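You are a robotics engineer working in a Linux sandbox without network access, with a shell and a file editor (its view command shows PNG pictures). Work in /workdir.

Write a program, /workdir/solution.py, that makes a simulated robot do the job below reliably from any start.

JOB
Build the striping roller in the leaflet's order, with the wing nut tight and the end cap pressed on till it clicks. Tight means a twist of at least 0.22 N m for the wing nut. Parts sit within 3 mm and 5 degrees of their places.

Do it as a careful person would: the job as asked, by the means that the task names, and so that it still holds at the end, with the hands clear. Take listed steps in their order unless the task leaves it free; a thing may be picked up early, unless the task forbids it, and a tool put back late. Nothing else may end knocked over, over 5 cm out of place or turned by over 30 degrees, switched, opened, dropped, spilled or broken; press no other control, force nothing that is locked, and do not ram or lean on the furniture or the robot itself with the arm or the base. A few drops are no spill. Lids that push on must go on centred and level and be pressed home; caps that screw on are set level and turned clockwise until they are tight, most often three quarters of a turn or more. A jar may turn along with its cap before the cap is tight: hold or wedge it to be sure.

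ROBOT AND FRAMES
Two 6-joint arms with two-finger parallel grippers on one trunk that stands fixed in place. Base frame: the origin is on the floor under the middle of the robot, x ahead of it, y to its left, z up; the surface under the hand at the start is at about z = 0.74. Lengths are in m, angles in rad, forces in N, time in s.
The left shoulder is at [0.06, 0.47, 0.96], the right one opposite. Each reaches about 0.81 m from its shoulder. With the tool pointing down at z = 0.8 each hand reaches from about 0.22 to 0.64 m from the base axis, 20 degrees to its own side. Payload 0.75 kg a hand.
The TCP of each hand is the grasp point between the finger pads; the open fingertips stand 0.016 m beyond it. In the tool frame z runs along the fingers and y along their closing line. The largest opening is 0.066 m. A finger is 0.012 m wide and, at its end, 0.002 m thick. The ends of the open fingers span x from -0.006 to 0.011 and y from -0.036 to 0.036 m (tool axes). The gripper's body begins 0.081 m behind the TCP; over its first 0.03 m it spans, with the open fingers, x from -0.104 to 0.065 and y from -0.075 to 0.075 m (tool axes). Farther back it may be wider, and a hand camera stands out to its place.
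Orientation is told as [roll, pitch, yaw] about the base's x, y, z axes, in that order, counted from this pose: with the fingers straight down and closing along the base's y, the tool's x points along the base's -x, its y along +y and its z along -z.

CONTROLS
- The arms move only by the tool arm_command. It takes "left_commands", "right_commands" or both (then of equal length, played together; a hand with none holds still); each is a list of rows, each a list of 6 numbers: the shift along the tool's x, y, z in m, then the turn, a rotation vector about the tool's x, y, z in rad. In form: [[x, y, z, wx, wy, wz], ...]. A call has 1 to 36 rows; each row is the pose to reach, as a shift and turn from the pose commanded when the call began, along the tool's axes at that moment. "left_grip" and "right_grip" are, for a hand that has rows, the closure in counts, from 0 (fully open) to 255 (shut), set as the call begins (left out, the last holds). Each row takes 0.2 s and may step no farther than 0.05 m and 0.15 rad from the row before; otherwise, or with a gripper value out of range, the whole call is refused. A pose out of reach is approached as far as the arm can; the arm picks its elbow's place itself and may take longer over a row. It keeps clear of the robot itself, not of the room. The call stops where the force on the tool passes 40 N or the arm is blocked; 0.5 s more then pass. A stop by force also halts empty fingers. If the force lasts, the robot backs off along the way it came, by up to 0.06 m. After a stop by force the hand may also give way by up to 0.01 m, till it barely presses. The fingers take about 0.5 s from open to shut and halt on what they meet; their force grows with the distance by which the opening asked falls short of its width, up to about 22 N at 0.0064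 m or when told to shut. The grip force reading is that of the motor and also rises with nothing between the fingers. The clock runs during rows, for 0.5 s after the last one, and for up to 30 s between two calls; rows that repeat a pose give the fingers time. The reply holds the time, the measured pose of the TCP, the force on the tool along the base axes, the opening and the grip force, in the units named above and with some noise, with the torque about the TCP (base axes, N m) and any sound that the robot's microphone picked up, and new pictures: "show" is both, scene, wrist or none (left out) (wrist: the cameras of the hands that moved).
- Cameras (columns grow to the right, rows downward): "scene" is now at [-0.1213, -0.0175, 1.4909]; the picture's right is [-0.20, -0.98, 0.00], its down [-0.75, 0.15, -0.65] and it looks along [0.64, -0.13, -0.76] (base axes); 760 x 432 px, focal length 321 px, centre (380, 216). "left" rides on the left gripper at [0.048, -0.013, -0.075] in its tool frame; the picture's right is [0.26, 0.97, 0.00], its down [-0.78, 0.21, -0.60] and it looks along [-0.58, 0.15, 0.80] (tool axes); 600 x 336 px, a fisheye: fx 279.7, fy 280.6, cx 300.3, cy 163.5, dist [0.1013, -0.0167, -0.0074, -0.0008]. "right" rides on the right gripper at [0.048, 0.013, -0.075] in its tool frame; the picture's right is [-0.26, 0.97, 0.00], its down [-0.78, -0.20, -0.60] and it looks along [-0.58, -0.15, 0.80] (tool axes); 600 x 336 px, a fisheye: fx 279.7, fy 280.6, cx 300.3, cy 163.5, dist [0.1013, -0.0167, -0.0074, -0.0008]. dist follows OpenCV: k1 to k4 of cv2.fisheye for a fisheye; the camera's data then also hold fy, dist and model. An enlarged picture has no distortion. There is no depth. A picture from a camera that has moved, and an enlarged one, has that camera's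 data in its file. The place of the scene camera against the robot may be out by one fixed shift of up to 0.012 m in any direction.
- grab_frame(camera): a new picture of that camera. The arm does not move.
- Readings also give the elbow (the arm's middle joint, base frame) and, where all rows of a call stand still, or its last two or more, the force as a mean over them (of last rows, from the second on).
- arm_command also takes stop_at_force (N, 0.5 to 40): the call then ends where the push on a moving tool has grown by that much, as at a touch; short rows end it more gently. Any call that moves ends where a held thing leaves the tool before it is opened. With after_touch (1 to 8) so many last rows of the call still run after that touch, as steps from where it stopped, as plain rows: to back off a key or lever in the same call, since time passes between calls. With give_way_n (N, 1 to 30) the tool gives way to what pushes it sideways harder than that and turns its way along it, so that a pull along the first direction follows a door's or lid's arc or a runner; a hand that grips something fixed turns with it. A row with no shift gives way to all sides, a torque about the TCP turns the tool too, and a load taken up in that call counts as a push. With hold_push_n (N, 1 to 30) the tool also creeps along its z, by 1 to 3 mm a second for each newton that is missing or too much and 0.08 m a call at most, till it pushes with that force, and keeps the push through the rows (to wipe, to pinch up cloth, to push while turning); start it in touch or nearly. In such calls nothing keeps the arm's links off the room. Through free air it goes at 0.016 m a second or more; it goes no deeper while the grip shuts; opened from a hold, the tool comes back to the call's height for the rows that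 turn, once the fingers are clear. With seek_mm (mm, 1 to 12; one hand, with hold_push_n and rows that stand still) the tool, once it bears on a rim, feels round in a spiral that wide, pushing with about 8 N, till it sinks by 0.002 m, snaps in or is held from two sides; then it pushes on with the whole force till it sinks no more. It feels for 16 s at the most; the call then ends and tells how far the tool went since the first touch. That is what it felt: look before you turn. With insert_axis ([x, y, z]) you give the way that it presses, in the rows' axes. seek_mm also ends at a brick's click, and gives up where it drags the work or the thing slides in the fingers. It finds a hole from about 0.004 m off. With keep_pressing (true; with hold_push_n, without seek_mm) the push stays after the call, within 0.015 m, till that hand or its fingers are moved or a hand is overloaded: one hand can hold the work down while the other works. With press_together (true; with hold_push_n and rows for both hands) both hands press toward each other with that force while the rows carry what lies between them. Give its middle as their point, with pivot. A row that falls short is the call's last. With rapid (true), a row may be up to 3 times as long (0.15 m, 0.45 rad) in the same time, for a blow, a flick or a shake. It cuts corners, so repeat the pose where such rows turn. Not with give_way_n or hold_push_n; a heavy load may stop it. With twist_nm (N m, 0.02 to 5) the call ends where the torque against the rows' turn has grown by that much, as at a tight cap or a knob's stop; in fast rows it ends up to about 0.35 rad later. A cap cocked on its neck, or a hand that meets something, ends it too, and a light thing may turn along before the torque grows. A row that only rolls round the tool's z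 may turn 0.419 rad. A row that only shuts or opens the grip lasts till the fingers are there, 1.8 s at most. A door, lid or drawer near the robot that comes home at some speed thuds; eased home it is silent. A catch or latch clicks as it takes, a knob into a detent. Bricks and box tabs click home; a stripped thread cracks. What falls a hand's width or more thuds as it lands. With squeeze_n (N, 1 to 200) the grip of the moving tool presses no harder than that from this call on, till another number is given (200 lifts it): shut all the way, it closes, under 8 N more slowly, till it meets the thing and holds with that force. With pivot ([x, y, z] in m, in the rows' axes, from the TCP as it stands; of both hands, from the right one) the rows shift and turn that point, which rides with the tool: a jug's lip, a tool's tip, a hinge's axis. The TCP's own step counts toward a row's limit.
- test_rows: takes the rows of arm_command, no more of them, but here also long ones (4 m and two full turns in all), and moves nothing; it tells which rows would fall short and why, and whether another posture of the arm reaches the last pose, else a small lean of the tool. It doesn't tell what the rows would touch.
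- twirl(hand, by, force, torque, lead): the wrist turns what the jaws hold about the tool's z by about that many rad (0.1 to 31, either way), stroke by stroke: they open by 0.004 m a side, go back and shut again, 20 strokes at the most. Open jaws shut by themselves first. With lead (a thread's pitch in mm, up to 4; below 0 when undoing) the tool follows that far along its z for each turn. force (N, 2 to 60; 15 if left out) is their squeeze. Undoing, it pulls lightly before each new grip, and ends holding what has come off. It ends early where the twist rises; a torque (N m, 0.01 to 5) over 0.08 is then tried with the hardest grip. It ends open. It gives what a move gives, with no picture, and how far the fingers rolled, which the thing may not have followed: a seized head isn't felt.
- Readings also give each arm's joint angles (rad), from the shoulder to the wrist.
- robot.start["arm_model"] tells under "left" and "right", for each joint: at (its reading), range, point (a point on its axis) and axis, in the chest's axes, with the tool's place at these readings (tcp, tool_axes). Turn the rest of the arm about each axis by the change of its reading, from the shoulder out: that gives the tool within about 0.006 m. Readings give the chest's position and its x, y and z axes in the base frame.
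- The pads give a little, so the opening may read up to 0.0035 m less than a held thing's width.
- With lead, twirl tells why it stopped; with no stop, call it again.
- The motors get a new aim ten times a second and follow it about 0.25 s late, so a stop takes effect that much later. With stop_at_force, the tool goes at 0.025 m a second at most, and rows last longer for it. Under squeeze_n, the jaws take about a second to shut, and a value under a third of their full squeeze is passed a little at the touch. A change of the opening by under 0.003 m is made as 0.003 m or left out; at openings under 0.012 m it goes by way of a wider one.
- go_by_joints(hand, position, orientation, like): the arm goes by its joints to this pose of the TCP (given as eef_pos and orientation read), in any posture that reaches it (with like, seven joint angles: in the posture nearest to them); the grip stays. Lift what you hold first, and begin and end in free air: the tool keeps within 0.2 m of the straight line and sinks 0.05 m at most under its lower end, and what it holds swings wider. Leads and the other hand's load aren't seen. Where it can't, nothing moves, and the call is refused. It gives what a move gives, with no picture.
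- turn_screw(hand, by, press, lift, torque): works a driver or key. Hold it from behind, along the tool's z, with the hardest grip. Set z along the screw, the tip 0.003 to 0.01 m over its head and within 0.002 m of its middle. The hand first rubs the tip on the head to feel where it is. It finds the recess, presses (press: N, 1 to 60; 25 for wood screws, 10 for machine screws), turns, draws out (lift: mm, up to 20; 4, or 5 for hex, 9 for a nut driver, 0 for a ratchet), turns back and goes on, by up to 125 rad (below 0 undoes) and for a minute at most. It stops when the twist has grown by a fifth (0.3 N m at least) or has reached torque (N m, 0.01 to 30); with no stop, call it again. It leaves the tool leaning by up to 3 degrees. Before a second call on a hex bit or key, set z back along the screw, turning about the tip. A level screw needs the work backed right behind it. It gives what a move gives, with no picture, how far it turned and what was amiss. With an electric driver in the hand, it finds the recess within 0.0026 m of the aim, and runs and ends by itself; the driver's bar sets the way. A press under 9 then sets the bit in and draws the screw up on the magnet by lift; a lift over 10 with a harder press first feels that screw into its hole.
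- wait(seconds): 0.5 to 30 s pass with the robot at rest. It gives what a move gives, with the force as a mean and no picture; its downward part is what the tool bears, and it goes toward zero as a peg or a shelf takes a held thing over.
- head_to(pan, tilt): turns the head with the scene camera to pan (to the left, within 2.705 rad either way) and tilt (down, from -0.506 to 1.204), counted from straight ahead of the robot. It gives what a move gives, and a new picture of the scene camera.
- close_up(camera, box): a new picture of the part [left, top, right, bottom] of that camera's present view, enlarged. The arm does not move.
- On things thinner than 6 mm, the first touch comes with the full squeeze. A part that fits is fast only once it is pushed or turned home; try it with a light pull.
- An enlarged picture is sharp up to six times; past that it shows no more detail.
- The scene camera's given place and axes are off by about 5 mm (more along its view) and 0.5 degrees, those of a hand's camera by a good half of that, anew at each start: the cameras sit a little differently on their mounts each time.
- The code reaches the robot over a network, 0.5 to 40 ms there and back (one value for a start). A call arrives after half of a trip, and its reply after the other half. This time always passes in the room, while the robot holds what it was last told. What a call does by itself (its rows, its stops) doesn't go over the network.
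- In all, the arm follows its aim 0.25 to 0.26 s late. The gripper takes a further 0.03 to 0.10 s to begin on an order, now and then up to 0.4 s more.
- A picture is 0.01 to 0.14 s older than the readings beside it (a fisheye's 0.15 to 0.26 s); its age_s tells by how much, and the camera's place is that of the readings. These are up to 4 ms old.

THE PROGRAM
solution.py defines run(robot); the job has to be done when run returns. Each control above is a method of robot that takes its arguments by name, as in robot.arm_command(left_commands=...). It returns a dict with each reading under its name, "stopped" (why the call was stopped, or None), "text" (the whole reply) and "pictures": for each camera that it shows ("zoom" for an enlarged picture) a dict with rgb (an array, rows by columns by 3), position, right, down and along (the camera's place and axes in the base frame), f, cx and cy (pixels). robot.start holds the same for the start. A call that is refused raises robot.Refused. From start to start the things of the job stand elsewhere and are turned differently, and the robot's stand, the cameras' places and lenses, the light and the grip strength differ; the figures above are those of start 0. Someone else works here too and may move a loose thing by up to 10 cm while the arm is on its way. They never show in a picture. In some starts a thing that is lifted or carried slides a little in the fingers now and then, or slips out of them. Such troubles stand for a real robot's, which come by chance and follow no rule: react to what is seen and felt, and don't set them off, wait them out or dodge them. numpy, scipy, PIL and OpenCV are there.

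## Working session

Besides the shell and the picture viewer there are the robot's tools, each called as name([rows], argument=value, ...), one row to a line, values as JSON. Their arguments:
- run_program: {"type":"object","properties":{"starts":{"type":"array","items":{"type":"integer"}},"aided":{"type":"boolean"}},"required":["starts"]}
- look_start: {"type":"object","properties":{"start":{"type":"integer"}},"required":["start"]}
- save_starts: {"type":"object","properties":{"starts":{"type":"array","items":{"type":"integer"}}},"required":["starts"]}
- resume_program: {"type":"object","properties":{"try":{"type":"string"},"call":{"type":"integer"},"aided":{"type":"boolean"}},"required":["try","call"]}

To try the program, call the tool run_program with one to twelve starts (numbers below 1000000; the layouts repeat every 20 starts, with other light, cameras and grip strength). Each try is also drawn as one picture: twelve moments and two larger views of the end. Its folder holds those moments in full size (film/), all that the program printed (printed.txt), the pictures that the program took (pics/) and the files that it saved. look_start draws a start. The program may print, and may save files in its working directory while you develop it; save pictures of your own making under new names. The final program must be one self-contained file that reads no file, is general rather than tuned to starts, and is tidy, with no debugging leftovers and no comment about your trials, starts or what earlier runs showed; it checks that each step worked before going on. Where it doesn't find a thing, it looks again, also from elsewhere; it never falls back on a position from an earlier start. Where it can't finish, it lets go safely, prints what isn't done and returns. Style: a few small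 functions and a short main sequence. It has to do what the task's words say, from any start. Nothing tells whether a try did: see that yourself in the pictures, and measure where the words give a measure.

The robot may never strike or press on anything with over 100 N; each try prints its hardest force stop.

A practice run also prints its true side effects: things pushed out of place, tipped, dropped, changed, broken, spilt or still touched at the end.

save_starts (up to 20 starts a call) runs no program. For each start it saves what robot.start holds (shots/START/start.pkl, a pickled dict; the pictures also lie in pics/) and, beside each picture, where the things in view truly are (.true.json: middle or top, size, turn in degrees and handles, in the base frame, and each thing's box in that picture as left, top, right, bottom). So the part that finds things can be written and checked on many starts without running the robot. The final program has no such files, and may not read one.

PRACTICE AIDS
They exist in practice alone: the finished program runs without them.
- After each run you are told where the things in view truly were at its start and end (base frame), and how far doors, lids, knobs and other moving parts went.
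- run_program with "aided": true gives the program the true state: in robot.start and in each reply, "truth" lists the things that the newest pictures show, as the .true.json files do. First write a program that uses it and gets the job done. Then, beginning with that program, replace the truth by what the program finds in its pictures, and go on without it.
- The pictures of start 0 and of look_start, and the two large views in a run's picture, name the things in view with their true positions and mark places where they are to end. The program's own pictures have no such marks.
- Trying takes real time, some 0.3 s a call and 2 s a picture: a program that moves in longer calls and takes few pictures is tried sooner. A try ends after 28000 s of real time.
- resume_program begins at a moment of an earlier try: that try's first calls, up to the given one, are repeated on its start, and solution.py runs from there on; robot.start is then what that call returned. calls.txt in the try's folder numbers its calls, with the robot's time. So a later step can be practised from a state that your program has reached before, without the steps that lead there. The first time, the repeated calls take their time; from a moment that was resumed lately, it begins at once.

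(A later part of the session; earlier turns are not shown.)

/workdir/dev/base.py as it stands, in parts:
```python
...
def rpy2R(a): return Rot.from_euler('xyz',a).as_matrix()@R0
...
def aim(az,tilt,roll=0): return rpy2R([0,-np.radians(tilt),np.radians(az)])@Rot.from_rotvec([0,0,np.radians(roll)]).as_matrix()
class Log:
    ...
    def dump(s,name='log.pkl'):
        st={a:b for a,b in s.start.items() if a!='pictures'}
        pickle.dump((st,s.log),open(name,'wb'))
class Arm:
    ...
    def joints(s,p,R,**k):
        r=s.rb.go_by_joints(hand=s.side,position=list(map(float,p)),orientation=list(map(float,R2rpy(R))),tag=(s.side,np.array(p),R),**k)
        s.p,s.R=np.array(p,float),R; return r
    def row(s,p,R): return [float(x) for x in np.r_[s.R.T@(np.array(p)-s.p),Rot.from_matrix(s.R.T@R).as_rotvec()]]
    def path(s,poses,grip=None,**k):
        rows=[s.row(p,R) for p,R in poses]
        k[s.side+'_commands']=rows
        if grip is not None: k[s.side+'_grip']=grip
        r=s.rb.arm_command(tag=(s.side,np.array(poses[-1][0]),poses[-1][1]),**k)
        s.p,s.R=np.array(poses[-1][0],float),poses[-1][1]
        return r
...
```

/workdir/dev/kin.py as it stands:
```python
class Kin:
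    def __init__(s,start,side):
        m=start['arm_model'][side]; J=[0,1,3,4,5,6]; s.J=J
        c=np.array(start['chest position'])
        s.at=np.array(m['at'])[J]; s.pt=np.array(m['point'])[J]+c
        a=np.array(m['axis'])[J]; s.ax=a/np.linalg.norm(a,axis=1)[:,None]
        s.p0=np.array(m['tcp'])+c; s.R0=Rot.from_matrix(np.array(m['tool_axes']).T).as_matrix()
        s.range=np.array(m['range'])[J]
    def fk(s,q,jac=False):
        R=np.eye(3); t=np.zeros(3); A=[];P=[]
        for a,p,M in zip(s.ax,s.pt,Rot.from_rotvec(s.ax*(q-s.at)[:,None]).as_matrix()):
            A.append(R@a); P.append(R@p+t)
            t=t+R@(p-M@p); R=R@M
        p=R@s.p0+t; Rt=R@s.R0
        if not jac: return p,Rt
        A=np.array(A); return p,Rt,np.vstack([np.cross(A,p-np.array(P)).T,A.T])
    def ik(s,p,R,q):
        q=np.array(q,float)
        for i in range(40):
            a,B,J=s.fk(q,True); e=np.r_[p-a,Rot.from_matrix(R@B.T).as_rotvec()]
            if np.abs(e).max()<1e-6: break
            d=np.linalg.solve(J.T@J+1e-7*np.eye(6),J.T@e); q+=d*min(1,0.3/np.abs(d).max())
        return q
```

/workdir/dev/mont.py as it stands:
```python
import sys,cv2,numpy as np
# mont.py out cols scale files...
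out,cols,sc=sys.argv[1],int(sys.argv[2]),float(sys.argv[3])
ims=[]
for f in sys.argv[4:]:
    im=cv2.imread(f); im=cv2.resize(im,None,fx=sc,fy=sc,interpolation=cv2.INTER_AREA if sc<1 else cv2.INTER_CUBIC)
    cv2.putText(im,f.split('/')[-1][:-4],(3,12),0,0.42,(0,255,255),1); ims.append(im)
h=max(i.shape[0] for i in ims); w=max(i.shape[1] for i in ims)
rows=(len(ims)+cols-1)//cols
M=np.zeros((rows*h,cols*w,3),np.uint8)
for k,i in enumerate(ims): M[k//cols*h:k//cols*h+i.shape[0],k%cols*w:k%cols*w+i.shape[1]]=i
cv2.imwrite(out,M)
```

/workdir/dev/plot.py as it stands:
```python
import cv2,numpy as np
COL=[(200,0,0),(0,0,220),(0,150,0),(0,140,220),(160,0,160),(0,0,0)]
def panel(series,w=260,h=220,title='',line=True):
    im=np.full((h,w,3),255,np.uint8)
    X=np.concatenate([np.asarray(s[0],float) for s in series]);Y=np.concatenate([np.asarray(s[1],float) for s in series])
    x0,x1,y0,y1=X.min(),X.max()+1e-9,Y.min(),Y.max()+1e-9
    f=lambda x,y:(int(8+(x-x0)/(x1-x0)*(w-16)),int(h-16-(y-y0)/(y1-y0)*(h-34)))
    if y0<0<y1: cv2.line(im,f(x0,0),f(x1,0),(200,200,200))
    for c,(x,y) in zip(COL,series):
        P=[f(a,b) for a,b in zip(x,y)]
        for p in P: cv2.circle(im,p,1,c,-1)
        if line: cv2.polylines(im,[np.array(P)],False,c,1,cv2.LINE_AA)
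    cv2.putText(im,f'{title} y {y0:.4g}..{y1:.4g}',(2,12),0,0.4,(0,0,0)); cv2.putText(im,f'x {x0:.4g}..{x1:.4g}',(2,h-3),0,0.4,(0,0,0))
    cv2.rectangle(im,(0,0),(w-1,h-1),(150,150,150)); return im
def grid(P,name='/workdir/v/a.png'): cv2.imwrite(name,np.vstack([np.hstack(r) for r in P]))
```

View /workdir/v/a.png

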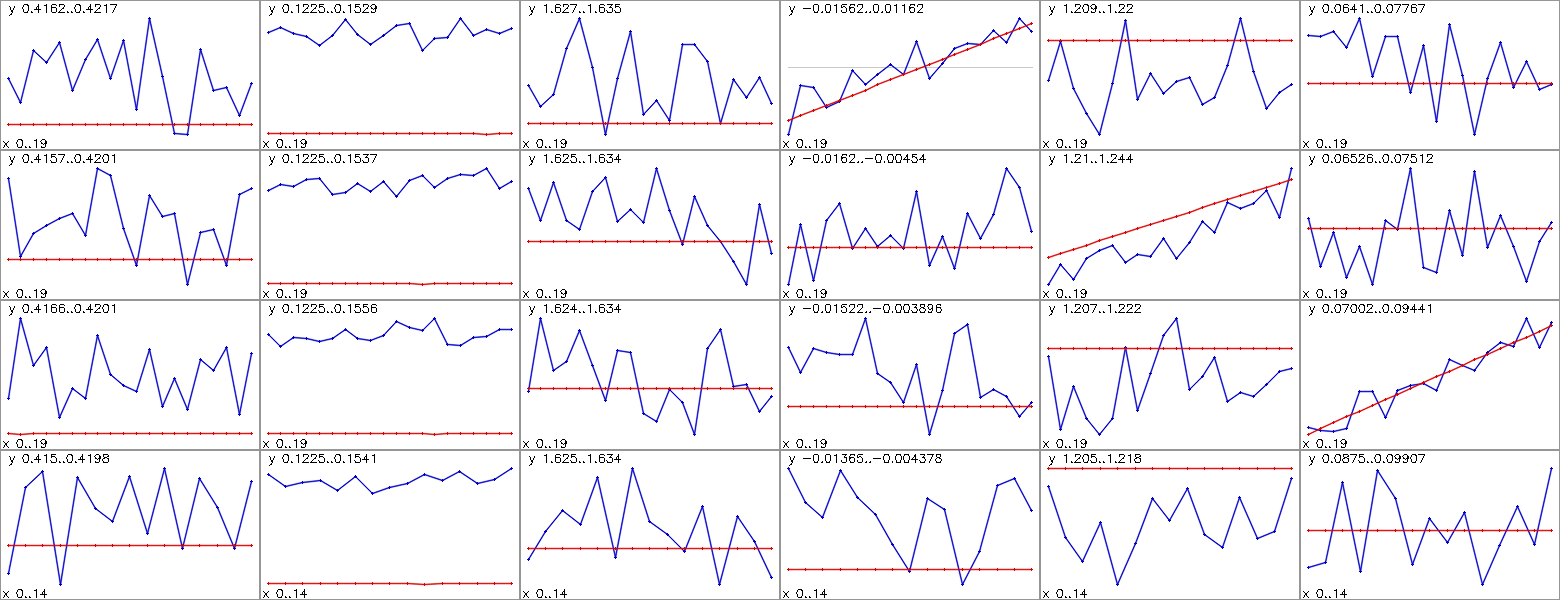

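```bash
cd /workdir; cat > /tmp/a.py <<'E'
import sys; sys.path.insert(0,'/workdir/dev')
from base import *
st,log=pickle.load(open('/workdir/runs/008_start1/log.pkl','rb'))
E=[]
for n,a,r,tag in log[2:]:
    p,R=np.array(r['left_eef_pos']),rpy2R(r['left_orientation'])
    E.append(np.r_[p-tag[1],Rot.from_matrix(R@tag[2].T).as_rotvec()]*1000)
E=np.array(E); print(E.mean(0),E.std(0)); print(np.round(E[-15:],1)); print(np.round(np.corrcoef(E.T),2))
st,log=pickle.load(open('/workdir/runs/006_start1/log.pkl','rb'))
for n,a,r,tag in log[2+41*4:2+41*5]:
    p,R=np.array(r['left_eef_pos']),rpy2R(r['left_orientation'])
    print(np.round(np.r_[p-tag[1],Rot.from_matrix(R@tag[2].T).as_rotvec()]*1000,1))
E
python3 /tmp/a.py
```

```text
[  0.8133  -1.6979 -12.0824   7.4994  23.2332  -0.8734] [0.5894 0.6982 0.4106 3.1003 3.2212 2.6747]
[[  1.1  -1.6 -12.4   4.1  27.6  -0.9]
 [  1.1  -2.7 -11.5   3.8  20.3  -4.6]
 [  1.2  -2.8 -12.4   3.7  20.4   2.4]
 [  1.2  -1.4 -12.4   3.2  24.8  -0.9]
 [  0.9  -2.9 -12.2   1.2  19.1   4.1]
 [  2.   -2.5 -12.    3.7  20.4   2.4]
 [ -0.4  -0.7 -12.4   9.8  25.7  -3.9]
 [  0.9  -1.7 -11.7   9.1  20.7  -1.8]
 [  0.5  -1.6 -11.9   5.7  26.   -0.6]
 [  1.4  -3.1 -12.4   4.4  22.3  -0.6]
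 [  1.8  -0.5 -12.8  11.   20.   -5.4]
 [  1.6  -2.3 -12.    8.8  22.9  -3.9]
 [  0.9  -2.5 -12.2   2.5  22.9   2.1]
 [  1.5  -2.1 -12.1   2.5  22.9   0.1]
 [  0.9  -2.6 -12.7   6.2  28.    4.4]]
[[ 1.   -0.14 -0.06 -0.09 -0.46 -0.1 ]
 [-0.14  1.   -0.04  0.7   0.03 -0.25]
 [-0.06 -0.04  1.   -0.11 -0.43 -0.06]
 [-0.09  0.7  -0.11  1.    0.05 -0.27]
 [-0.46  0.03 -0.43  0.05  1.    0.03]
 [-0.1  -0.25 -0.06 -0.27  0.03  1.  ]]
[  1.5  -0.5 -14.   12.9  26.8   2.5]
[  1.4  -0.9 -14.   12.9  26.8   2.5]
[  0.9  -1.1 -13.3  12.2  24.9   2.5]
[  0.6  -1.3 -13.5  12.2  24.9   2.5]
[  0.5  -1.8 -13.5  12.2  24.9   2.5]
[  0.5  -2.1 -13.5  12.2  24.9   2.5]
[  0.4  -2.5 -13.5  12.2  24.9   2.5]
[  0.3  -2.9 -13.7  12.2  24.9   2.5]
[ -0.1  -3.1 -13.6  12.2  24.9   2.5]
[  0.2  -3.  -13.6  12.2  24.9   2.5]
[  0.6  -2.6 -13.6  12.2  24.9   2.5]
[  0.3  -2.5 -13.5  12.2  24.9   2.5]
[  0.3  -2.9 -13.5  12.2  24.9   2.5]
[  0.5  -2.3 -13.4  14.   24.2   2.9]
[  1.   -1.6 -13.4  14.   24.2   2.9]
[  1.   -2.  -13.3  14.   24.2   2.9]
[  0.9  -2.4 -13.3  14.   24.2   2.9]
[  0.9  -2.  -13.1  14.   24.2   2.9]
[  0.6  -2.3 -13.5  14.   24.2   2.9]
[  0.9  -1.6 -13.6  14.   24.2   2.9]
[  0.8  -2.  -13.6  14.   24.2   2.9]
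[  0.8  -2.4 -13.5  13.7  23.3   2.9]
[  0.9  -2.  -13.1  13.7  23.3   2.9]
[  0.8  -2.3 -13.1  13.7  23.3   2.9]
[  1.2  -1.7 -13.4  13.7  23.3   2.9]
[  1.1  -2.  -13.4  13.7  23.3   2.9]
[  0.9  -2.  -14.   14.   24.2   2.9]
[  0.8  -2.3 -14.   14.   24.2   2.9]
[  0.7  -2.7 -13.9  14.   24.2   2.9]
[  0.8  -2.1 -14.   14.   24.2   2.9]
[  0.4  -1.7 -13.8  14.   24.2   2.9]
[  0.4  -2.  -13.7  14.   24.2   2.9]
[  0.5  -1.6 -13.8  14.   24.2   2.9]
[  0.5  -2.  -13.7  14.   24.2   2.9]
[  0.8  -1.8 -13.7  12.2  24.9   2.5]
[  0.8  -2.1 -13.6  12.2  24.9   2.5]
[  1.2  -1.6 -13.5  12.2  24.9   2.5]
[  1.1  -1.9 -13.5  12.2  24.9   2.5]
[  1.1  -2.3 -13.4  12.2  24.9   2.5]
[  1.3  -1.8 -13.4  12.2  24.9   2.5]
[-0.1 -0.3 -7.8  4.3 11.8  2.1]
```

```bash
cd /workdir/dev; cat > e5.py <<'E'
def both(rb,L,Rr,PL,PR,**k):
    r=rb.arm_command(left_commands=[L.row(*x) for x in PL],right_commands=[Rr.row(*x) for x in PR],tag=('both',PL,PR),**k)
    L.p,L.R=PL[-1]; Rr.p,Rr.R=PR[-1]
    return r
def run(robot):
    rng=np.random.default_rng(int(robot.start['left_eef_pos'][0]*1e4))
    rb=Log(robot); L=Arm(rb,'left'); Rr=Arm(rb,'right')
    Rr.joints([0.38,-0.22,1.05],aim(38,30)); L.joints([0.42,0.30,1.05],aim(-25,30))
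    KL,KR=Kin(robot.start,'left'),Kin(robot.start,'right')
    for i in range(16):
        T=[]
        for A,K,lo,hi,sh in ((L,KL,[0.35,0.12,0.86],[0.62,0.30,1.02],0.47),(Rr,KR,[0.25,-0.25,0.90],[0.42,-0.12,1.02],-0.47)):
            while True:
                p=rng.uniform(lo,hi); az=np.degrees(np.arctan2(p[1]-sh,p[0]-0.06))+rng.uniform(-20,20)
                R=aim(az,rng.uniform(0,55),rng.uniform(-10,10))
                w=p-0.2*R[:,2]-[0.06,sh,0.96]
                if np.linalg.norm(w)<0.585: break
            q0=K.ik(A.p,A.R,np.array(rb.last[A.side+'_joint angles'])[K.J]); q=q0
            for t in np.linspace(0,1,8): q=K.ik(A.p+(p-A.p)*t,A.R@Rot.from_rotvec(Rot.from_matrix(A.R.T@R).as_rotvec()*t).as_matrix(),q)
            s=rng.choice([-1,1],6)*np.array([0.015,0.06,0.04,0.025,0.025,0.025])
            T.append([K.fk(q0+(q-s-q0)*t) for t in np.arange(1,11)/10]+[K.fk(q-s*t) for t in (0.7,0.45,0.25,0.1,0,0)])
        both(rb,L,Rr,*T,show='wrist')
    rb.dump()
E
cat base.py kin.py e5.py > ../solution.py
```

```text
(no output)
```

run_program(starts=[0,1,2], aided=true)

```text
start 0: the program crashed; ended at 56 s after 17 calls; force stops 0; side effects: none; picture: runs/009_start0/film.png
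truly, at the start (base frame, m): end disc middle [0.541, 0.181, 0.756], turned -135.0 degrees; narrow foam ring middle [0.658, 0.191, 0.757], turned -135.0 degrees; short spacer middle [0.59, 0.23, 0.756], turned -135.0 degrees; narrow foam ring middle [0.714, 0.248, 0.757], turned -135.0 degrees; long spacer middle [0.336, -0.025, 0.76], turned -135.0 degrees; wide foam ring middle [0.318, -0.148, 0.765], turned -135.0 degrees; long spacer middle [0.29, -0.071, 0.76], turned -135.0 degrees; narrow foam ring middle [0.375, -0.092, 0.757], turned -135.0 degrees; short spacer middle [0.636, 0.276, 0.756], turned -135.0 degrees; narrow foam ring middle [0.689, 0.329, 0.757], turned -135.0 degrees; end disc middle [0.385, 0.025, 0.756], turned -135.0 degrees; wing nut middle [0.488, 0.127, 0.76], turned -135.0 degrees; end cap middle [0.431, 0.071, 0.76], turned -135.0 degrees; roller frame middle [0.541, -0.102, 0.84], turned -135.0 degrees; roller parts board middle [0.544, 0.021, 0.789], turned -135.0 degrees
truly, at the end (base frame, m): end disc middle [0.541, 0.181, 0.756], turned -135.0 degrees; narrow foam ring middle [0.658, 0.191, 0.757], turned -135.0 degrees; short spacer middle [0.59, 0.23, 0.756], turned -135.0 degrees; narrow foam ring middle [0.714, 0.248, 0.757], turned -135.0 degrees; long spacer middle [0.336, -0.025, 0.76], turned -135.0 degrees; wide foam ring middle [0.318, -0.148, 0.765], turned -135.0 degrees; long spacer middle [0.29, -0.071, 0.76], turned -135.0 degrees; narrow foam ring middle [0.375, -0.092, 0.757], turned -135.0 degrees; short spacer middle [0.636, 0.276, 0.756], turned -135.0 degrees; narrow foam ring middle [0.689, 0.329, 0.757], turned -135.0 degrees; end disc middle [0.385, 0.025, 0.756], turned -135.0 degrees; wing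 nut middle [0.488, 0.127, 0.76], turned -135.0 degrees; end cap middle [0.431, 0.071, 0.76], turned -135.0 degrees; roller frame middle [0.541, -0.102, 0.84], turned -135.0 degrees; roller parts board middle [0.544, 0.021, 0.789], turned -135.0 degrees; striping roller leaflet middle [0.938, -0.013, 0.873], turned -141.0 degrees
Traceback (most recent call last):
  File "solution.py", line 96, in run
    both(rb,L,Rr,*T,show='wrist')
    ~~~~^^^^^^^^^^^^^^^^^^^^^^^^^
  File "solution.py", line 76, in both
    r=rb.arm_command(left_commands=[L.row(*x) for x in PL],right_commands=[Rr.row(*x) for x in PR],tag=('both',PL,PR),**k)
  File "solution.py", line 13, in f
    r=getattr(s.r,n)(**k)
Refused: row 9 steps farther than a row can; nothing moved

start 1: the program crashed; ended at 41 s after 13 calls; force stops 0; side effects: none; picture: runs/009_start1/film.png
truly, at the start (base frame, m): end disc middle [0.541, 0.181, 0.756], turned -135.0 degrees; narrow foam ring middle [0.658, 0.191, 0.757], turned -135.0 degrees; short spacer middle [0.59, 0.23, 0.756], turned -135.0 degrees; narrow foam ring middle [0.714, 0.248, 0.757], turned -135.0 degrees; long spacer middle [0.336, -0.025, 0.76], turned -135.0 degrees; wide foam ring middle [0.318, -0.148, 0.765], turned -135.0 degrees; long spacer middle [0.29, -0.071, 0.76], turned -135.0 degrees; narrow foam ring middle [0.375, -0.092, 0.757], turned -135.0 degrees; short spacer middle [0.636, 0.276, 0.756], turned -135.0 degrees; narrow foam ring middle [0.689, 0.329, 0.757], turned -135.0 degrees; end disc middle [0.385, 0.025, 0.756], turned -135.0 degrees; wing nut middle [0.488, 0.127, 0.76], turned -135.0 degrees; end cap middle [0.431, 0.071, 0.76], turned -135.0 degrees; roller frame middle [0.541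, -0.102, 0.84], turned -135.0 degrees; roller parts board middle [0.544, 0.021, 0.789], turned -135.0 degrees
truly, at the end (base frame, m): end disc middle [0.541, 0.181, 0.756], turned -135.0 degrees; narrow foam ring middle [0.658, 0.191, 0.757], turned -135.0 degrees; short spacer middle [0.59, 0.23, 0.756], turned -135.0 degrees; narrow foam ring middle [0.714, 0.248, 0.757], turned -135.0 degrees; long spacer middle [0.336, -0.025, 0.76], turned -135.0 degrees; wide foam ring middle [0.318, -0.148, 0.765], turned -135.0 degrees; long spacer middle [0.29, -0.071, 0.76], turned -135.0 degrees; narrow foam ring middle [0.375, -0.092, 0.757], turned -135.0 degrees; short spacer middle [0.636, 0.276, 0.756], turned -135.0 degrees; narrow foam ring middle [0.689, 0.329, 0.757], turned -135.0 degrees; end disc middle [0.385, 0.025, 0.756], turned -135.0 degrees; wing nut middle [0.488, 0.127, 0.76], turned -135.0 degrees; end cap middle [0.431, 0.071, 0.76], turned -135.0 degrees; roller frame middle [0.541, -0.102, 0.84], turned -135.0 degrees; roller parts board middle [0.544, 0.021, 0.789], turned -135.0 degrees
Traceback (most recent call last):
  File "solution.py", line 96, in run
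    both(rb,L,Rr,*T,show='wrist')
    ~~~~^^^^^^^^^^^^^^^^^^^^^^^^^
  File "solution.py", line 76, in both
    r=rb.arm_command(left_commands=[L.row(*x) for x in PL],right_commands=[Rr.row(*x) for x in PR],tag=('both',PL,PR),**k)
  File "solution.py", line 13, in f
    r=getattr(s.r,n)(**k)
Refused: row 1 steps farther than a row can; nothing moved

start 2: the program crashed; ended at 19 s after 7 calls; force stops 0; side effects: none; picture: runs/009_start2/film.png
truly, at the start (base frame, m): end disc middle [0.541, 0.18, 0.756], turned -135.0 degrees; narrow foam ring middle [0.658, 0.191, 0.757], turned -135.0 degrees; short spacer middle [0.59, 0.23, 0.756], turned -135.0 degrees; narrow foam ring middle [0.714, 0.247, 0.757], turned -135.0 degrees; long spacer middle [0.336, -0.025, 0.76], turned -135.0 degrees; wide foam ring middle [0.318, -0.148, 0.765], turned -135.0 degrees; long spacer middle [0.29, -0.071, 0.76], turned -135.0 degrees; narrow foam ring middle [0.375, -0.092, 0.757], turned -135.0 degrees; short spacer middle [0.636, 0.276, 0.756], turned -135.0 degrees; narrow foam ring middle [0.689, 0.329, 0.757], turned -135.0 degrees; end disc middle [0.385, 0.025, 0.756], turned -135.0 degrees; wing nut middle [0.488, 0.127, 0.76], turned -135.0 degrees; end cap middle [0.431, 0.071, 0.76], turned -135.0 degrees; roller frame middle [0.541, -0.103, 0.84], turned -135.0 degrees; roller parts board middle [0.544, 0.021, 0.789], turned -135.0 degrees
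truly, at the end (base frame, m): end disc middle [0.541, 0.18, 0.756], turned -135.0 degrees; narrow foam ring middle [0.658, 0.191, 0.757], turned -135.0 degrees; short spacer middle [0.59, 0.23, 0.756], turned -135.0 degrees; narrow foam ring middle [0.714, 0.247, 0.757], turned -135.0 degrees; long spacer middle [0.336, -0.025, 0.76], turned -135.0 degrees; wide foam ring middle [0.318, -0.148, 0.765], turned -135.0 degrees; long spacer middle [0.29, -0.071, 0.76], turned -135.0 degrees; narrow foam ring middle [0.375, -0.092, 0.757], turned -135.0 degrees; short spacer middle [0.636, 0.276, 0.756], turned -135.0 degrees; narrow foam ring middle [0.689, 0.329, 0.757], turned -135.0 degrees; end disc middle [0.385, 0.025, 0.756], turned -135.0 degrees; wing nut middle [0.488, 0.127, 0.76], turned -135.0 degrees; end cap middle [0.431, 0.071, 0.76], turned -135.0 degrees; roller frame middle [0.541, -0.103, 0.84], turned -135.0 degrees; roller parts board middle [0.544, 0.021, 0.789], turned -135.0 degrees
Traceback (most recent call last):
  File "solution.py", line 96, in run
    both(rb,L,Rr,*T,show='wrist')
    ~~~~^^^^^^^^^^^^^^^^^^^^^^^^^
  File "solution.py", line 76, in both
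    r=rb.arm_command(left_commands=[L.row(*x) for x in PL],right_commands=[Rr.row(*x) for x in PR],tag=('both',PL,PR),**k)
  File "solution.py", line 13, in f
    r=getattr(s.r,n)(**k)
Refused: row 1 steps farther than a row can; nothing moved
```

```bash
cd /workdir; ls -l --time-style=full-iso runs/009*/log.pkl; ls runs/009_start0/pics | head -8
```

```text
000_left.json
000_left.png
000_right.json
000_right.png
000_scene.json
000_scene.png
003_left.json
003_left.pngls: cannot access 'runs/009*/log.pkl': No such file or directory
```

```bash
cd /workdir/dev; python3 - <<'E'
s=open('e5.py').read()
s=s.replace("np.arange(1,11)/10","np.arange(1,19)/18").replace("def run(robot):\n","def run(robot):\n    rb=Log(robot)\n    try: main(robot,rb)\n    finally: rb.dump()\ndef main(robot,rb):\n").replace("    rb=Log(robot); L=Arm","    L=Arm").replace("        both(rb,L,Rr,*T,show='wrist')\n    rb.dump()","        try: both(rb,L,Rr,*T,show='wrist')\n        except robot.Refused: pass")
open('e5.py','w').write(s)
E
cat base.py kin.py e5.py > ../solution.py
```

```text
(no output)
```

run_program(starts=[0,1,2], aided=true)

```text
start 0: the program ran to its end; ended at 87 s after 18 calls; force stops 0; side effects: none; picture: runs/010_start0/film.png
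truly, at the start (base frame, m): end disc middle [0.541, 0.181, 0.756], turned -135.0 degrees; narrow foam ring middle [0.658, 0.191, 0.757], turned -135.0 degrees; short spacer middle [0.59, 0.23, 0.756], turned -135.0 degrees; narrow foam ring middle [0.714, 0.248, 0.757], turned -135.0 degrees; long spacer middle [0.336, -0.025, 0.76], turned -135.0 degrees; wide foam ring middle [0.318, -0.148, 0.765], turned -135.0 degrees; long spacer middle [0.29, -0.071, 0.76], turned -135.0 degrees; narrow foam ring middle [0.375, -0.092, 0.757], turned -135.0 degrees; short spacer middle [0.636, 0.276, 0.756], turned -135.0 degrees; narrow foam ring middle [0.689, 0.329, 0.757], turned -135.0 degrees; end disc middle [0.385, 0.025, 0.756], turned -135.0 degrees; wing nut middle [0.488, 0.127, 0.76], turned -135.0 degrees; end cap middle [0.431, 0.071, 0.76], turned -135.0 degrees; roller frame middle [0.541, -0.102, 0.84], turned -135.0 degrees; roller parts board middle [0.544, 0.021, 0.789], turned -135.0 degrees
truly, at the end (base frame, m): end disc middle [0.541, 0.181, 0.756], turned -135.0 degrees; narrow foam ring middle [0.658, 0.191, 0.757], turned -135.0 degrees; short spacer middle [0.59, 0.23, 0.756], turned -135.0 degrees; narrow foam ring middle [0.714, 0.248, 0.757], turned -135.0 degrees; long spacer middle [0.336, -0.025, 0.76], turned -135.0 degrees; wide foam ring middle [0.318, -0.148, 0.765], turned -135.0 degrees; long spacer middle [0.29, -0.071, 0.76], turned -135.0 degrees; narrow foam ring middle [0.375, -0.092, 0.757], turned -135.0 degrees; short spacer middle [0.636, 0.276, 0.756], turned -135.0 degrees; narrow foam ring middle [0.689, 0.329, 0.757], turned -135.0 degrees; end disc middle [0.385, 0.025, 0.756], turned -135.0 degrees; wing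 nut middle [0.488, 0.127, 0.76], turned -135.0 degrees; end cap middle [0.431, 0.071, 0.76], turned -135.0 degrees; roller frame middle [0.541, -0.102, 0.84], turned -135.0 degrees; roller parts board middle [0.544, 0.021, 0.789], turned -135.0 degrees; striping roller leaflet middle [0.938, -0.013, 0.873], turned -141.0 degrees

start 1: the program ran to its end; ended at 89 s after 18 calls; force stops 0; side effects: none; picture: runs/010_start1/film.png
truly, at the start (base frame, m): end disc middle [0.541, 0.181, 0.756], turned -135.0 degrees; narrow foam ring middle [0.658, 0.191, 0.757], turned -135.0 degrees; short spacer middle [0.59, 0.23, 0.756], turned -135.0 degrees; narrow foam ring middle [0.714, 0.248, 0.757], turned -135.0 degrees; long spacer middle [0.336, -0.025, 0.76], turned -135.0 degrees; wide foam ring middle [0.318, -0.148, 0.765], turned -135.0 degrees; long spacer middle [0.29, -0.071, 0.76], turned -135.0 degrees; narrow foam ring middle [0.375, -0.092, 0.757], turned -135.0 degrees; short spacer middle [0.636, 0.276, 0.756], turned -135.0 degrees; narrow foam ring middle [0.689, 0.329, 0.757], turned -135.0 degrees; end disc middle [0.385, 0.025, 0.756], turned -135.0 degrees; wing nut middle [0.488, 0.127, 0.76], turned -135.0 degrees; end cap middle [0.431, 0.071, 0.76], turned -135.0 degrees; roller frame middle [0.541, -0.102, 0.84], turned -135.0 degrees; roller parts board middle [0.544, 0.021, 0.789], turned -135.0 degrees
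truly, at the end (base frame, m): end disc middle [0.541, 0.181, 0.756], turned -135.0 degrees; narrow foam ring middle [0.658, 0.191, 0.757], turned -135.0 degrees; short spacer middle [0.59, 0.23, 0.756], turned -135.0 degrees; narrow foam ring middle [0.714, 0.248, 0.757], turned -135.0 degrees; long spacer middle [0.336, -0.025, 0.76], turned -135.0 degrees; wide foam ring middle [0.318, -0.148, 0.765], turned -135.0 degrees; long spacer middle [0.29, -0.071, 0.76], turned -135.0 degrees; narrow foam ring middle [0.375, -0.092, 0.757], turned -135.0 degrees; short spacer middle [0.636, 0.276, 0.756], turned -135.0 degrees; narrow foam ring middle [0.689, 0.329, 0.757], turned -135.0 degrees; end disc middle [0.385, 0.025, 0.756], turned -135.0 degrees; wing nut middle [0.488, 0.127, 0.76], turned -135.0 degrees; end cap middle [0.431, 0.071, 0.76], turned -135.0 degrees; roller parts board middle [0.544, 0.021, 0.789], turned -135.0 degrees; roller frame middle [0.541, -0.102, 0.84], turned -135.0 degrees

start 2: the program ran to its end; ended at 73 s after 18 calls; force stops 0; side effects: none; picture: runs/010_start2/film.png
truly, at the start (base frame, m): end disc middle [0.541, 0.18, 0.756], turned -135.0 degrees; narrow foam ring middle [0.658, 0.191, 0.757], turned -135.0 degrees; short spacer middle [0.59, 0.23, 0.756], turned -135.0 degrees; narrow foam ring middle [0.714, 0.247, 0.757], turned -135.0 degrees; long spacer middle [0.336, -0.025, 0.76], turned -135.0 degrees; wide foam ring middle [0.318, -0.148, 0.765], turned -135.0 degrees; long spacer middle [0.29, -0.071, 0.76], turned -135.0 degrees; narrow foam ring middle [0.375, -0.092, 0.757], turned -135.0 degrees; short spacer middle [0.636, 0.276, 0.756], turned -135.0 degrees; narrow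 foam ring middle [0.689, 0.329, 0.757], turned -135.0 degrees; end disc middle [0.385, 0.025, 0.756], turned -135.0 degrees; wing nut middle [0.488, 0.127, 0.76], turned -135.0 degrees; end cap middle [0.431, 0.071, 0.76], turned -135.0 degrees; roller frame middle [0.541, -0.103, 0.84], turned -135.0 degrees; roller parts board middle [0.544, 0.021, 0.789], turned -135.0 degrees
truly, at the end (base frame, m): end disc middle [0.541, 0.18, 0.756], turned -135.0 degrees; narrow foam ring middle [0.658, 0.191, 0.757], turned -135.0 degrees; short spacer middle [0.59, 0.23, 0.756], turned -135.0 degrees; narrow foam ring middle [0.714, 0.247, 0.757], turned -135.0 degrees; long spacer middle [0.336, -0.025, 0.76], turned -135.0 degrees; wide foam ring middle [0.318, -0.148, 0.765], turned -135.0 degrees; long spacer middle [0.29, -0.071, 0.76], turned -135.0 degrees; narrow foam ring middle [0.375, -0.092, 0.757], turned -135.0 degrees; short spacer middle [0.636, 0.276, 0.756], turned -135.0 degrees; narrow foam ring middle [0.689, 0.329, 0.757], turned -135.0 degrees; end disc middle [0.385, 0.025, 0.756], turned -135.0 degrees; wing nut middle [0.488, 0.127, 0.76], turned -135.0 degrees; end cap middle [0.431, 0.071, 0.76], turned -135.0 degrees; roller frame middle [0.541, -0.103, 0.84], turned -135.0 degrees; roller parts board middle [0.544, 0.021, 0.789], turned -135.0 degrees
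```

```bash
cd /workdir; ls -l --time-style=full-iso runs/010*/log.pkl; cat > /tmp/a.py <<'E'
import sys; sys.path.insert(0,'/workdir/dev')
from base import *
from plot import *
exec(open('/workdir/dev/kin.py').read())
def grav(K,q):
    R=np.eye(3); t=np.zeros(3); P=[]
    for a,p,M in zip(K.ax,K.pt,Rot.from_rotvec(K.ax*(q-K.at)[:,None]).as_matrix()):
        P.append(R@p+t); t=t+R@(p-M@p); R=R@M
    tcp,_,J=K.fk(q,True); e,w=P[2],P[4]; s=P[1]
    C=[(0.79,s+(e-s)*0.7,2),(0.74,(e+w)/2,3),(0.115,w,5),(0.65,w+0.5*(tcp-w),6)]
    return np.array([sum(np.cross(c-P[j],[0,0,-9.81*m])@J[3:,j] for m,c,n in C if j<n) for j in range(6)])
rows=[]
for side,ix in (('left',1),('right',2)):
  S=[[] for j in range(6)]
  for s in range(3):
    st,log=pickle.load(open(f'/workdir/runs/010_start{s}/log.pkl','rb'))
    K=Kin(st,side); D=[]
    for n,a,r,tag in log[2:]:
        qr=np.array(r[side+'_joint angles'])[K.J]
        q=K.ik(np.array(r[side+'_eef_pos']),rpy2R(r[side+'_orientation']),qr)
        qc=K.ik(*tag[ix][-1],qr); qp=K.ik(*tag[ix][-6],qr)
        D.append((qc-q,np.sign(qc-qp),grav(K,q)))
    D=np.array(D)
    for j in range(6):
        S[j].append((D[:,2,j] if j in(1,2,3,4) else D[:,1,j]+s*0.2,D[:,0,j]*1000))
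    print(side,s,len(D),[ (round(D[D[:,1,j]>0,0,j].mean()*1000,1),round(D[D[:,1,j]<0,0,j].mean()*1000,1)) for j in range(6)].__repr__().replace('np.float64',''))
  rows.append([panel(S[j],line=False,h=300) for j in range(6)])
grid(rows)
E
python3 /tmp/a.py
```

```text
-rw-r--r-- 1 agent agent 286109 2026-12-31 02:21:04.642937853 +0000 runs/010_start0/log.pkl
-rw-r--r-- 1 agent agent 284782 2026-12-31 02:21:04.091205186 +0000 runs/010_start1/log.pkl
-rw-r--r-- 1 agent agent 286840 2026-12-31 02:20:56.265916153 +0000 runs/010_start2/log.pkl
left 0 16 [((2.4), (-6.7)), ((8.5), (-25.1)), ((-30.4), (-26.7)), ((24.2), (63.7)), ((2.0), (-62.7)), ((-65.3), (-62.1))]
left 1 16 [((2.4), (-3.9)), ((-3.9), (-32.2)), ((-4.0), (-12.4)), ((5.1), (-0.1)), ((0.7), (-3.9)), ((-4.0), (-3.2))]
left 2 16 [((67.2), (128.6)), ((11.4), (-26.4)), ((-2.6), (-5.5)), ((-258.7), (-170.2)), ((190.3), (118.8)), ((149.0), (363.1))]
right 0 16 [((3.0), (-3.5)), ((18.1), (-15.0)), ((-5.5), (-23.2)), ((0.4), (0.2)), ((1.0), (-1.2)), ((1.8), (1.4))]
right 1 16 [((1.7), (-1.7)), ((-3.0), (-26.5)), ((1.5), (-12.9)), ((1.9), (-0.6)), ((-0.2), (-4.9)), ((0.4), (-3.0))]
right 2 16 [((17.9), (23.8)), ((4.7), (-24.9)), ((-79.1), (-173.3)), ((-669.1), (-271.1)), ((42.0), (-148.8)), ((379.5), (356.0))]
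```

View /workdir/v/a.png

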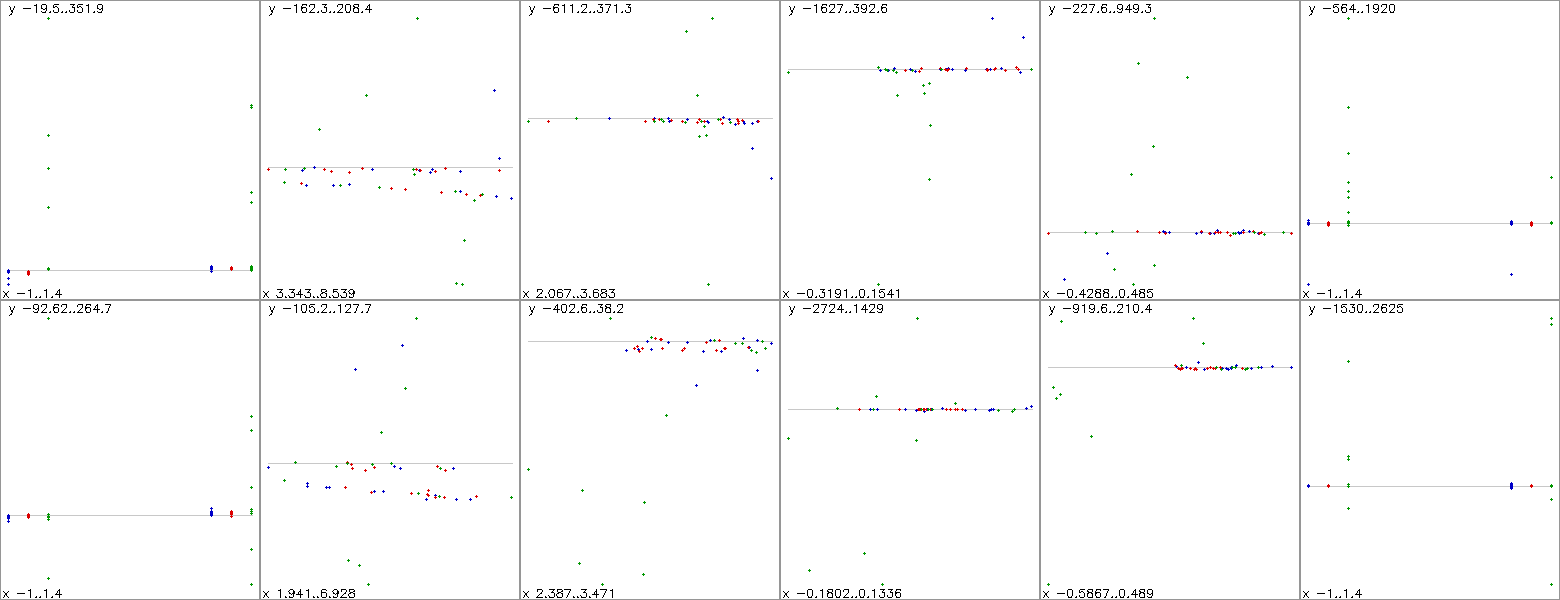

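```bash
cd /workdir; cat >> dev/kin.py <<'E'
def grav(K,q):
    R=np.eye(3); t=np.zeros(3); P=[]
    for a,p,M in zip(K.ax,K.pt,Rot.from_rotvec(K.ax*(q-K.at)[:,None]).as_matrix()):
        P.append(R@p+t); t=t+R@(p-M@p); R=R@M
    tcp,_,J=K.fk(q,True); e,w=P[2],P[4]; s=P[1]
    C=[(0.79,s+(e-s)*0.7,2),(0.74,(e+w)/2,3),(0.115,w,5),(0.65,w+0.5*(tcp-w),6)]
    return np.array([sum(np.cross(c-P[j],[0,0,-9.81*m])@J[3:,j] for m,c,n in C if j<n) for j in range(6)])
E
cat > /tmp/a.py <<'E'
import sys; sys.path.insert(0,'/workdir/dev')
from base import *
from plot import *
exec(open('/workdir/dev/kin.py').read())
A=[]
for side,ix in (('left',1),('right',2)):
  for s in range(3):
    st,log=pickle.load(open(f'/workdir/runs/010_start{s}/log.pkl','rb'))
    K=Kin(st,side); D=[]
    for n,a,r,tag in log[2:]:
        if r['stopped'] or not r['text'].startswith('clock'):
            if ix==1: print(s,r['stopped'],r['text'][:300])
            break
        qr=np.array(r[side+'_joint angles'])[K.J]
        q=K.ik(np.array(r[side+'_eef_pos']),rpy2R(r[side+'_orientation']),qr)
        qc=K.ik(*tag[ix][-1],qr); qp=K.ik(*tag[ix][-6],qr)
        A.append((qc-q,np.sign(qc-qp),grav(K,q)))
D=np.array(A); print(len(D))
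for j in range(6):
    for sg in (1,-1):
        m=D[:,1,j]==sg; x=D[m,2,j]; y=D[m,0,j]*1000
        c=np.polyfit(x,y,1) if j in(1,2,3,4) else [0,y.mean()]
        print(j,sg,np.round(c,2),np.std(y-np.polyval(c,x)).round(2),x.mean().round(2),y.mean().round(1))
E
python3 /tmp/a.py
```

```text
96
0 1 [ 0.   16.43] 52.27 0.0 16.4
0 -1 [ 0.  20.8] 78.71 0.0 20.8
1 1 [  3.78 -14.39] 33.01 4.97 4.4
1 -1 [-6.08  9.14] 52.4 5.5 -24.3
2 1 [ 23.53 -98.21] 82.07 3.14 -24.4
2 -1 [  80.98 -289.45] 129.09 3.12 -36.8
3 1 [2077.13 -113.31] 593.01 -0.01 -137.7
3 -1 [1268.13  -56.03] 359.42 -0.01 -67.8
4 1 [-107.6    52.88] 179.1 0.13 39.4
4 -1 [254.71 -31.44] 176.08 0.06 -16.2
5 1 [ 0.   74.02] 586.36 0.0 74.0
5 -1 [  0.   132.21] 433.0 -0.0 132.2
```

```bash
cd /workdir; python3 - <<'E'
s=open('/tmp/a.py').read()
s=s.replace("        A.append(","        if np.abs(qc-q).max()>0.06:\n            print(side,s,r['clock'],qc,q,[l for l in r['text'].split('\\n') if not l.startswith(('left_','right_','chest','head','clock'))]); break\n        A.append(")
open('/tmp/a.py','w').write(s)
E
python3 /tmp/a.py
```

```text
left 0 81.8 [ 0.5011  0.7252  0.8709  3.3609 -1.0061 -3.6177] [ 0.5124  0.6179  1.0939  2.9683 -0.7996 -3.0537] ['left hand out of reach, approached as far as the arm can: row 14 (row 14: joint 6 at its end (1 is at the shoulder); short by 0.007 m and 0.052 rad)', "left joints allow a turn about the tool's z of: [0.0, -6.109]", "right joints allow a turn about the tool's z of: [2.793, -3.142]"]
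left 2 49.4 [ 0.6069  0.5774  1.3356 -3.1967 -1.0204  3.4425] [ 0.519   0.6234  1.366  -3.0173 -0.8591  3.0564] ['left hand out of reach, approached as far as the arm can: row 12 (row 12: joint 6 at its end (1 is at the shoulder); short by 0.006 m and 0.035 rad)', "left joints allow a turn about the tool's z of: [6.109, 0.0]", "right joints allow a turn about the tool's z of: [3.142, -2.967]"]
right 0 81.8 [ 0.7548  0.1641  1.85   -0.0227  1.0619  0.2186] [ 0.746   0.0602  1.9239 -0.0364  1.0385  0.2175] ['left hand out of reach, approached as far as the arm can: row 14 (row 14: joint 6 at its end (1 is at the shoulder); short by 0.007 m and 0.052 rad)', "left joints allow a turn about the tool's z of: [0.0, -6.109]", "right joints allow a turn about the tool's z of: [2.793, -3.142]"]
right 2 49.4 [ 0.6376  0.1569  1.8764  0.0185  0.9968 -0.2772] [ 0.723   0.0909  1.9998 -0.0814  0.8927 -0.0685] ['left hand out of reach, approached as far as the arm can: row 12 (row 12: joint 6 at its end (1 is at the shoulder); short by 0.006 m and 0.035 rad)', "left joints allow a turn about the tool's z of: [6.109, 0.0]", "right joints allow a turn about the tool's z of: [3.142, -2.967]"]
76
0 1 [0.   2.34] 1.87 0.0 2.3
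0 -1 [ 0.  -2.6] 1.87 0.0 -2.6
1 1 [-0.54 -0.55] 1.85 5.04 -3.3
1 -1 [-3.79 -7.49] 1.72 5.35 -27.8
2 1 [-5.15 14.85] 3.33 3.15 -1.4
2 -1 [-2.59 -5.42] 2.98 3.15 -13.6
3 1 [-33.19  -0.79] 10.42 -0.0 -0.7
3 -1 [23.84 -1.86] 6.78 0.0 -1.8
4 1 [-2.34  1.45] 4.09 0.18 1.0
4 -1 [-0.96 -4.17] 2.92 0.15 -4.3
5 1 [0.   2.07] 11.08 -0.0 2.1
5 -1 [0. 0.] 9.31 -0.0 0.0
```

```bash
cd /workdir; cat > /tmp/b.py <<'E'
import sys,json; sys.path.insert(0,'/workdir/dev')
from base import *
from scipy.optimize import least_squares
exec(open('/workdir/dev/kin.py').read())
st,log=pickle.load(open(f'/workdir/runs/010_start1/log.pkl','rb'))
print(str(log[3][2]['truth'])[:900])
E
python3 /tmp/b.py; P=runs/010_start1/pics; python3 dev/mont.py v/a.png 3 0.8 $P/00[3-5]_left.png $P/00[3-5]_right.png
```

```text
[{'name': 'end disc', 'centre': [0.541, 0.181, 0.756], 'size': [0.034, 0.034, 0.008], 'yaw': -135.0, 'tilt': 0, 'foot_top_z': [0.752, 0.76]}, {'name': 'narrow foam ring', 'centre': [0.658, 0.191, 0.757], 'size': [0.046, 0.046, 0.011], 'yaw': -135.0, 'tilt': 0, 'foot_top_z': [0.752, 0.763]}, {'name': 'short spacer', 'centre': [0.59, 0.23, 0.756], 'size': [0.024, 0.024, 0.009], 'yaw': -135.0, 'tilt': 0, 'foot_top_z': [0.752, 0.761]}, {'name': 'narrow foam ring', 'centre': [0.714, 0.248, 0.757], 'size': [0.046, 0.046, 0.011], 'yaw': -135.0, 'tilt': 0, 'foot_top_z': [0.752, 0.763]}, {'name': 'long spacer', 'centre': [0.336, -0.025, 0.76], 'size': [0.024, 0.024, 0.016], 'yaw': -135.0, 'tilt': 0, 'foot_top_z': [0.752, 0.768]}, {'name': 'wide foam ring', 'centre': [0.318, -0.148, 0.765], 'size': [0.046, 0.046, 0.026], 'yaw': -135.0, 'tilt': 0, 'foot_top_z': [0.752, 0.778]}, {'name': 'long space
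```

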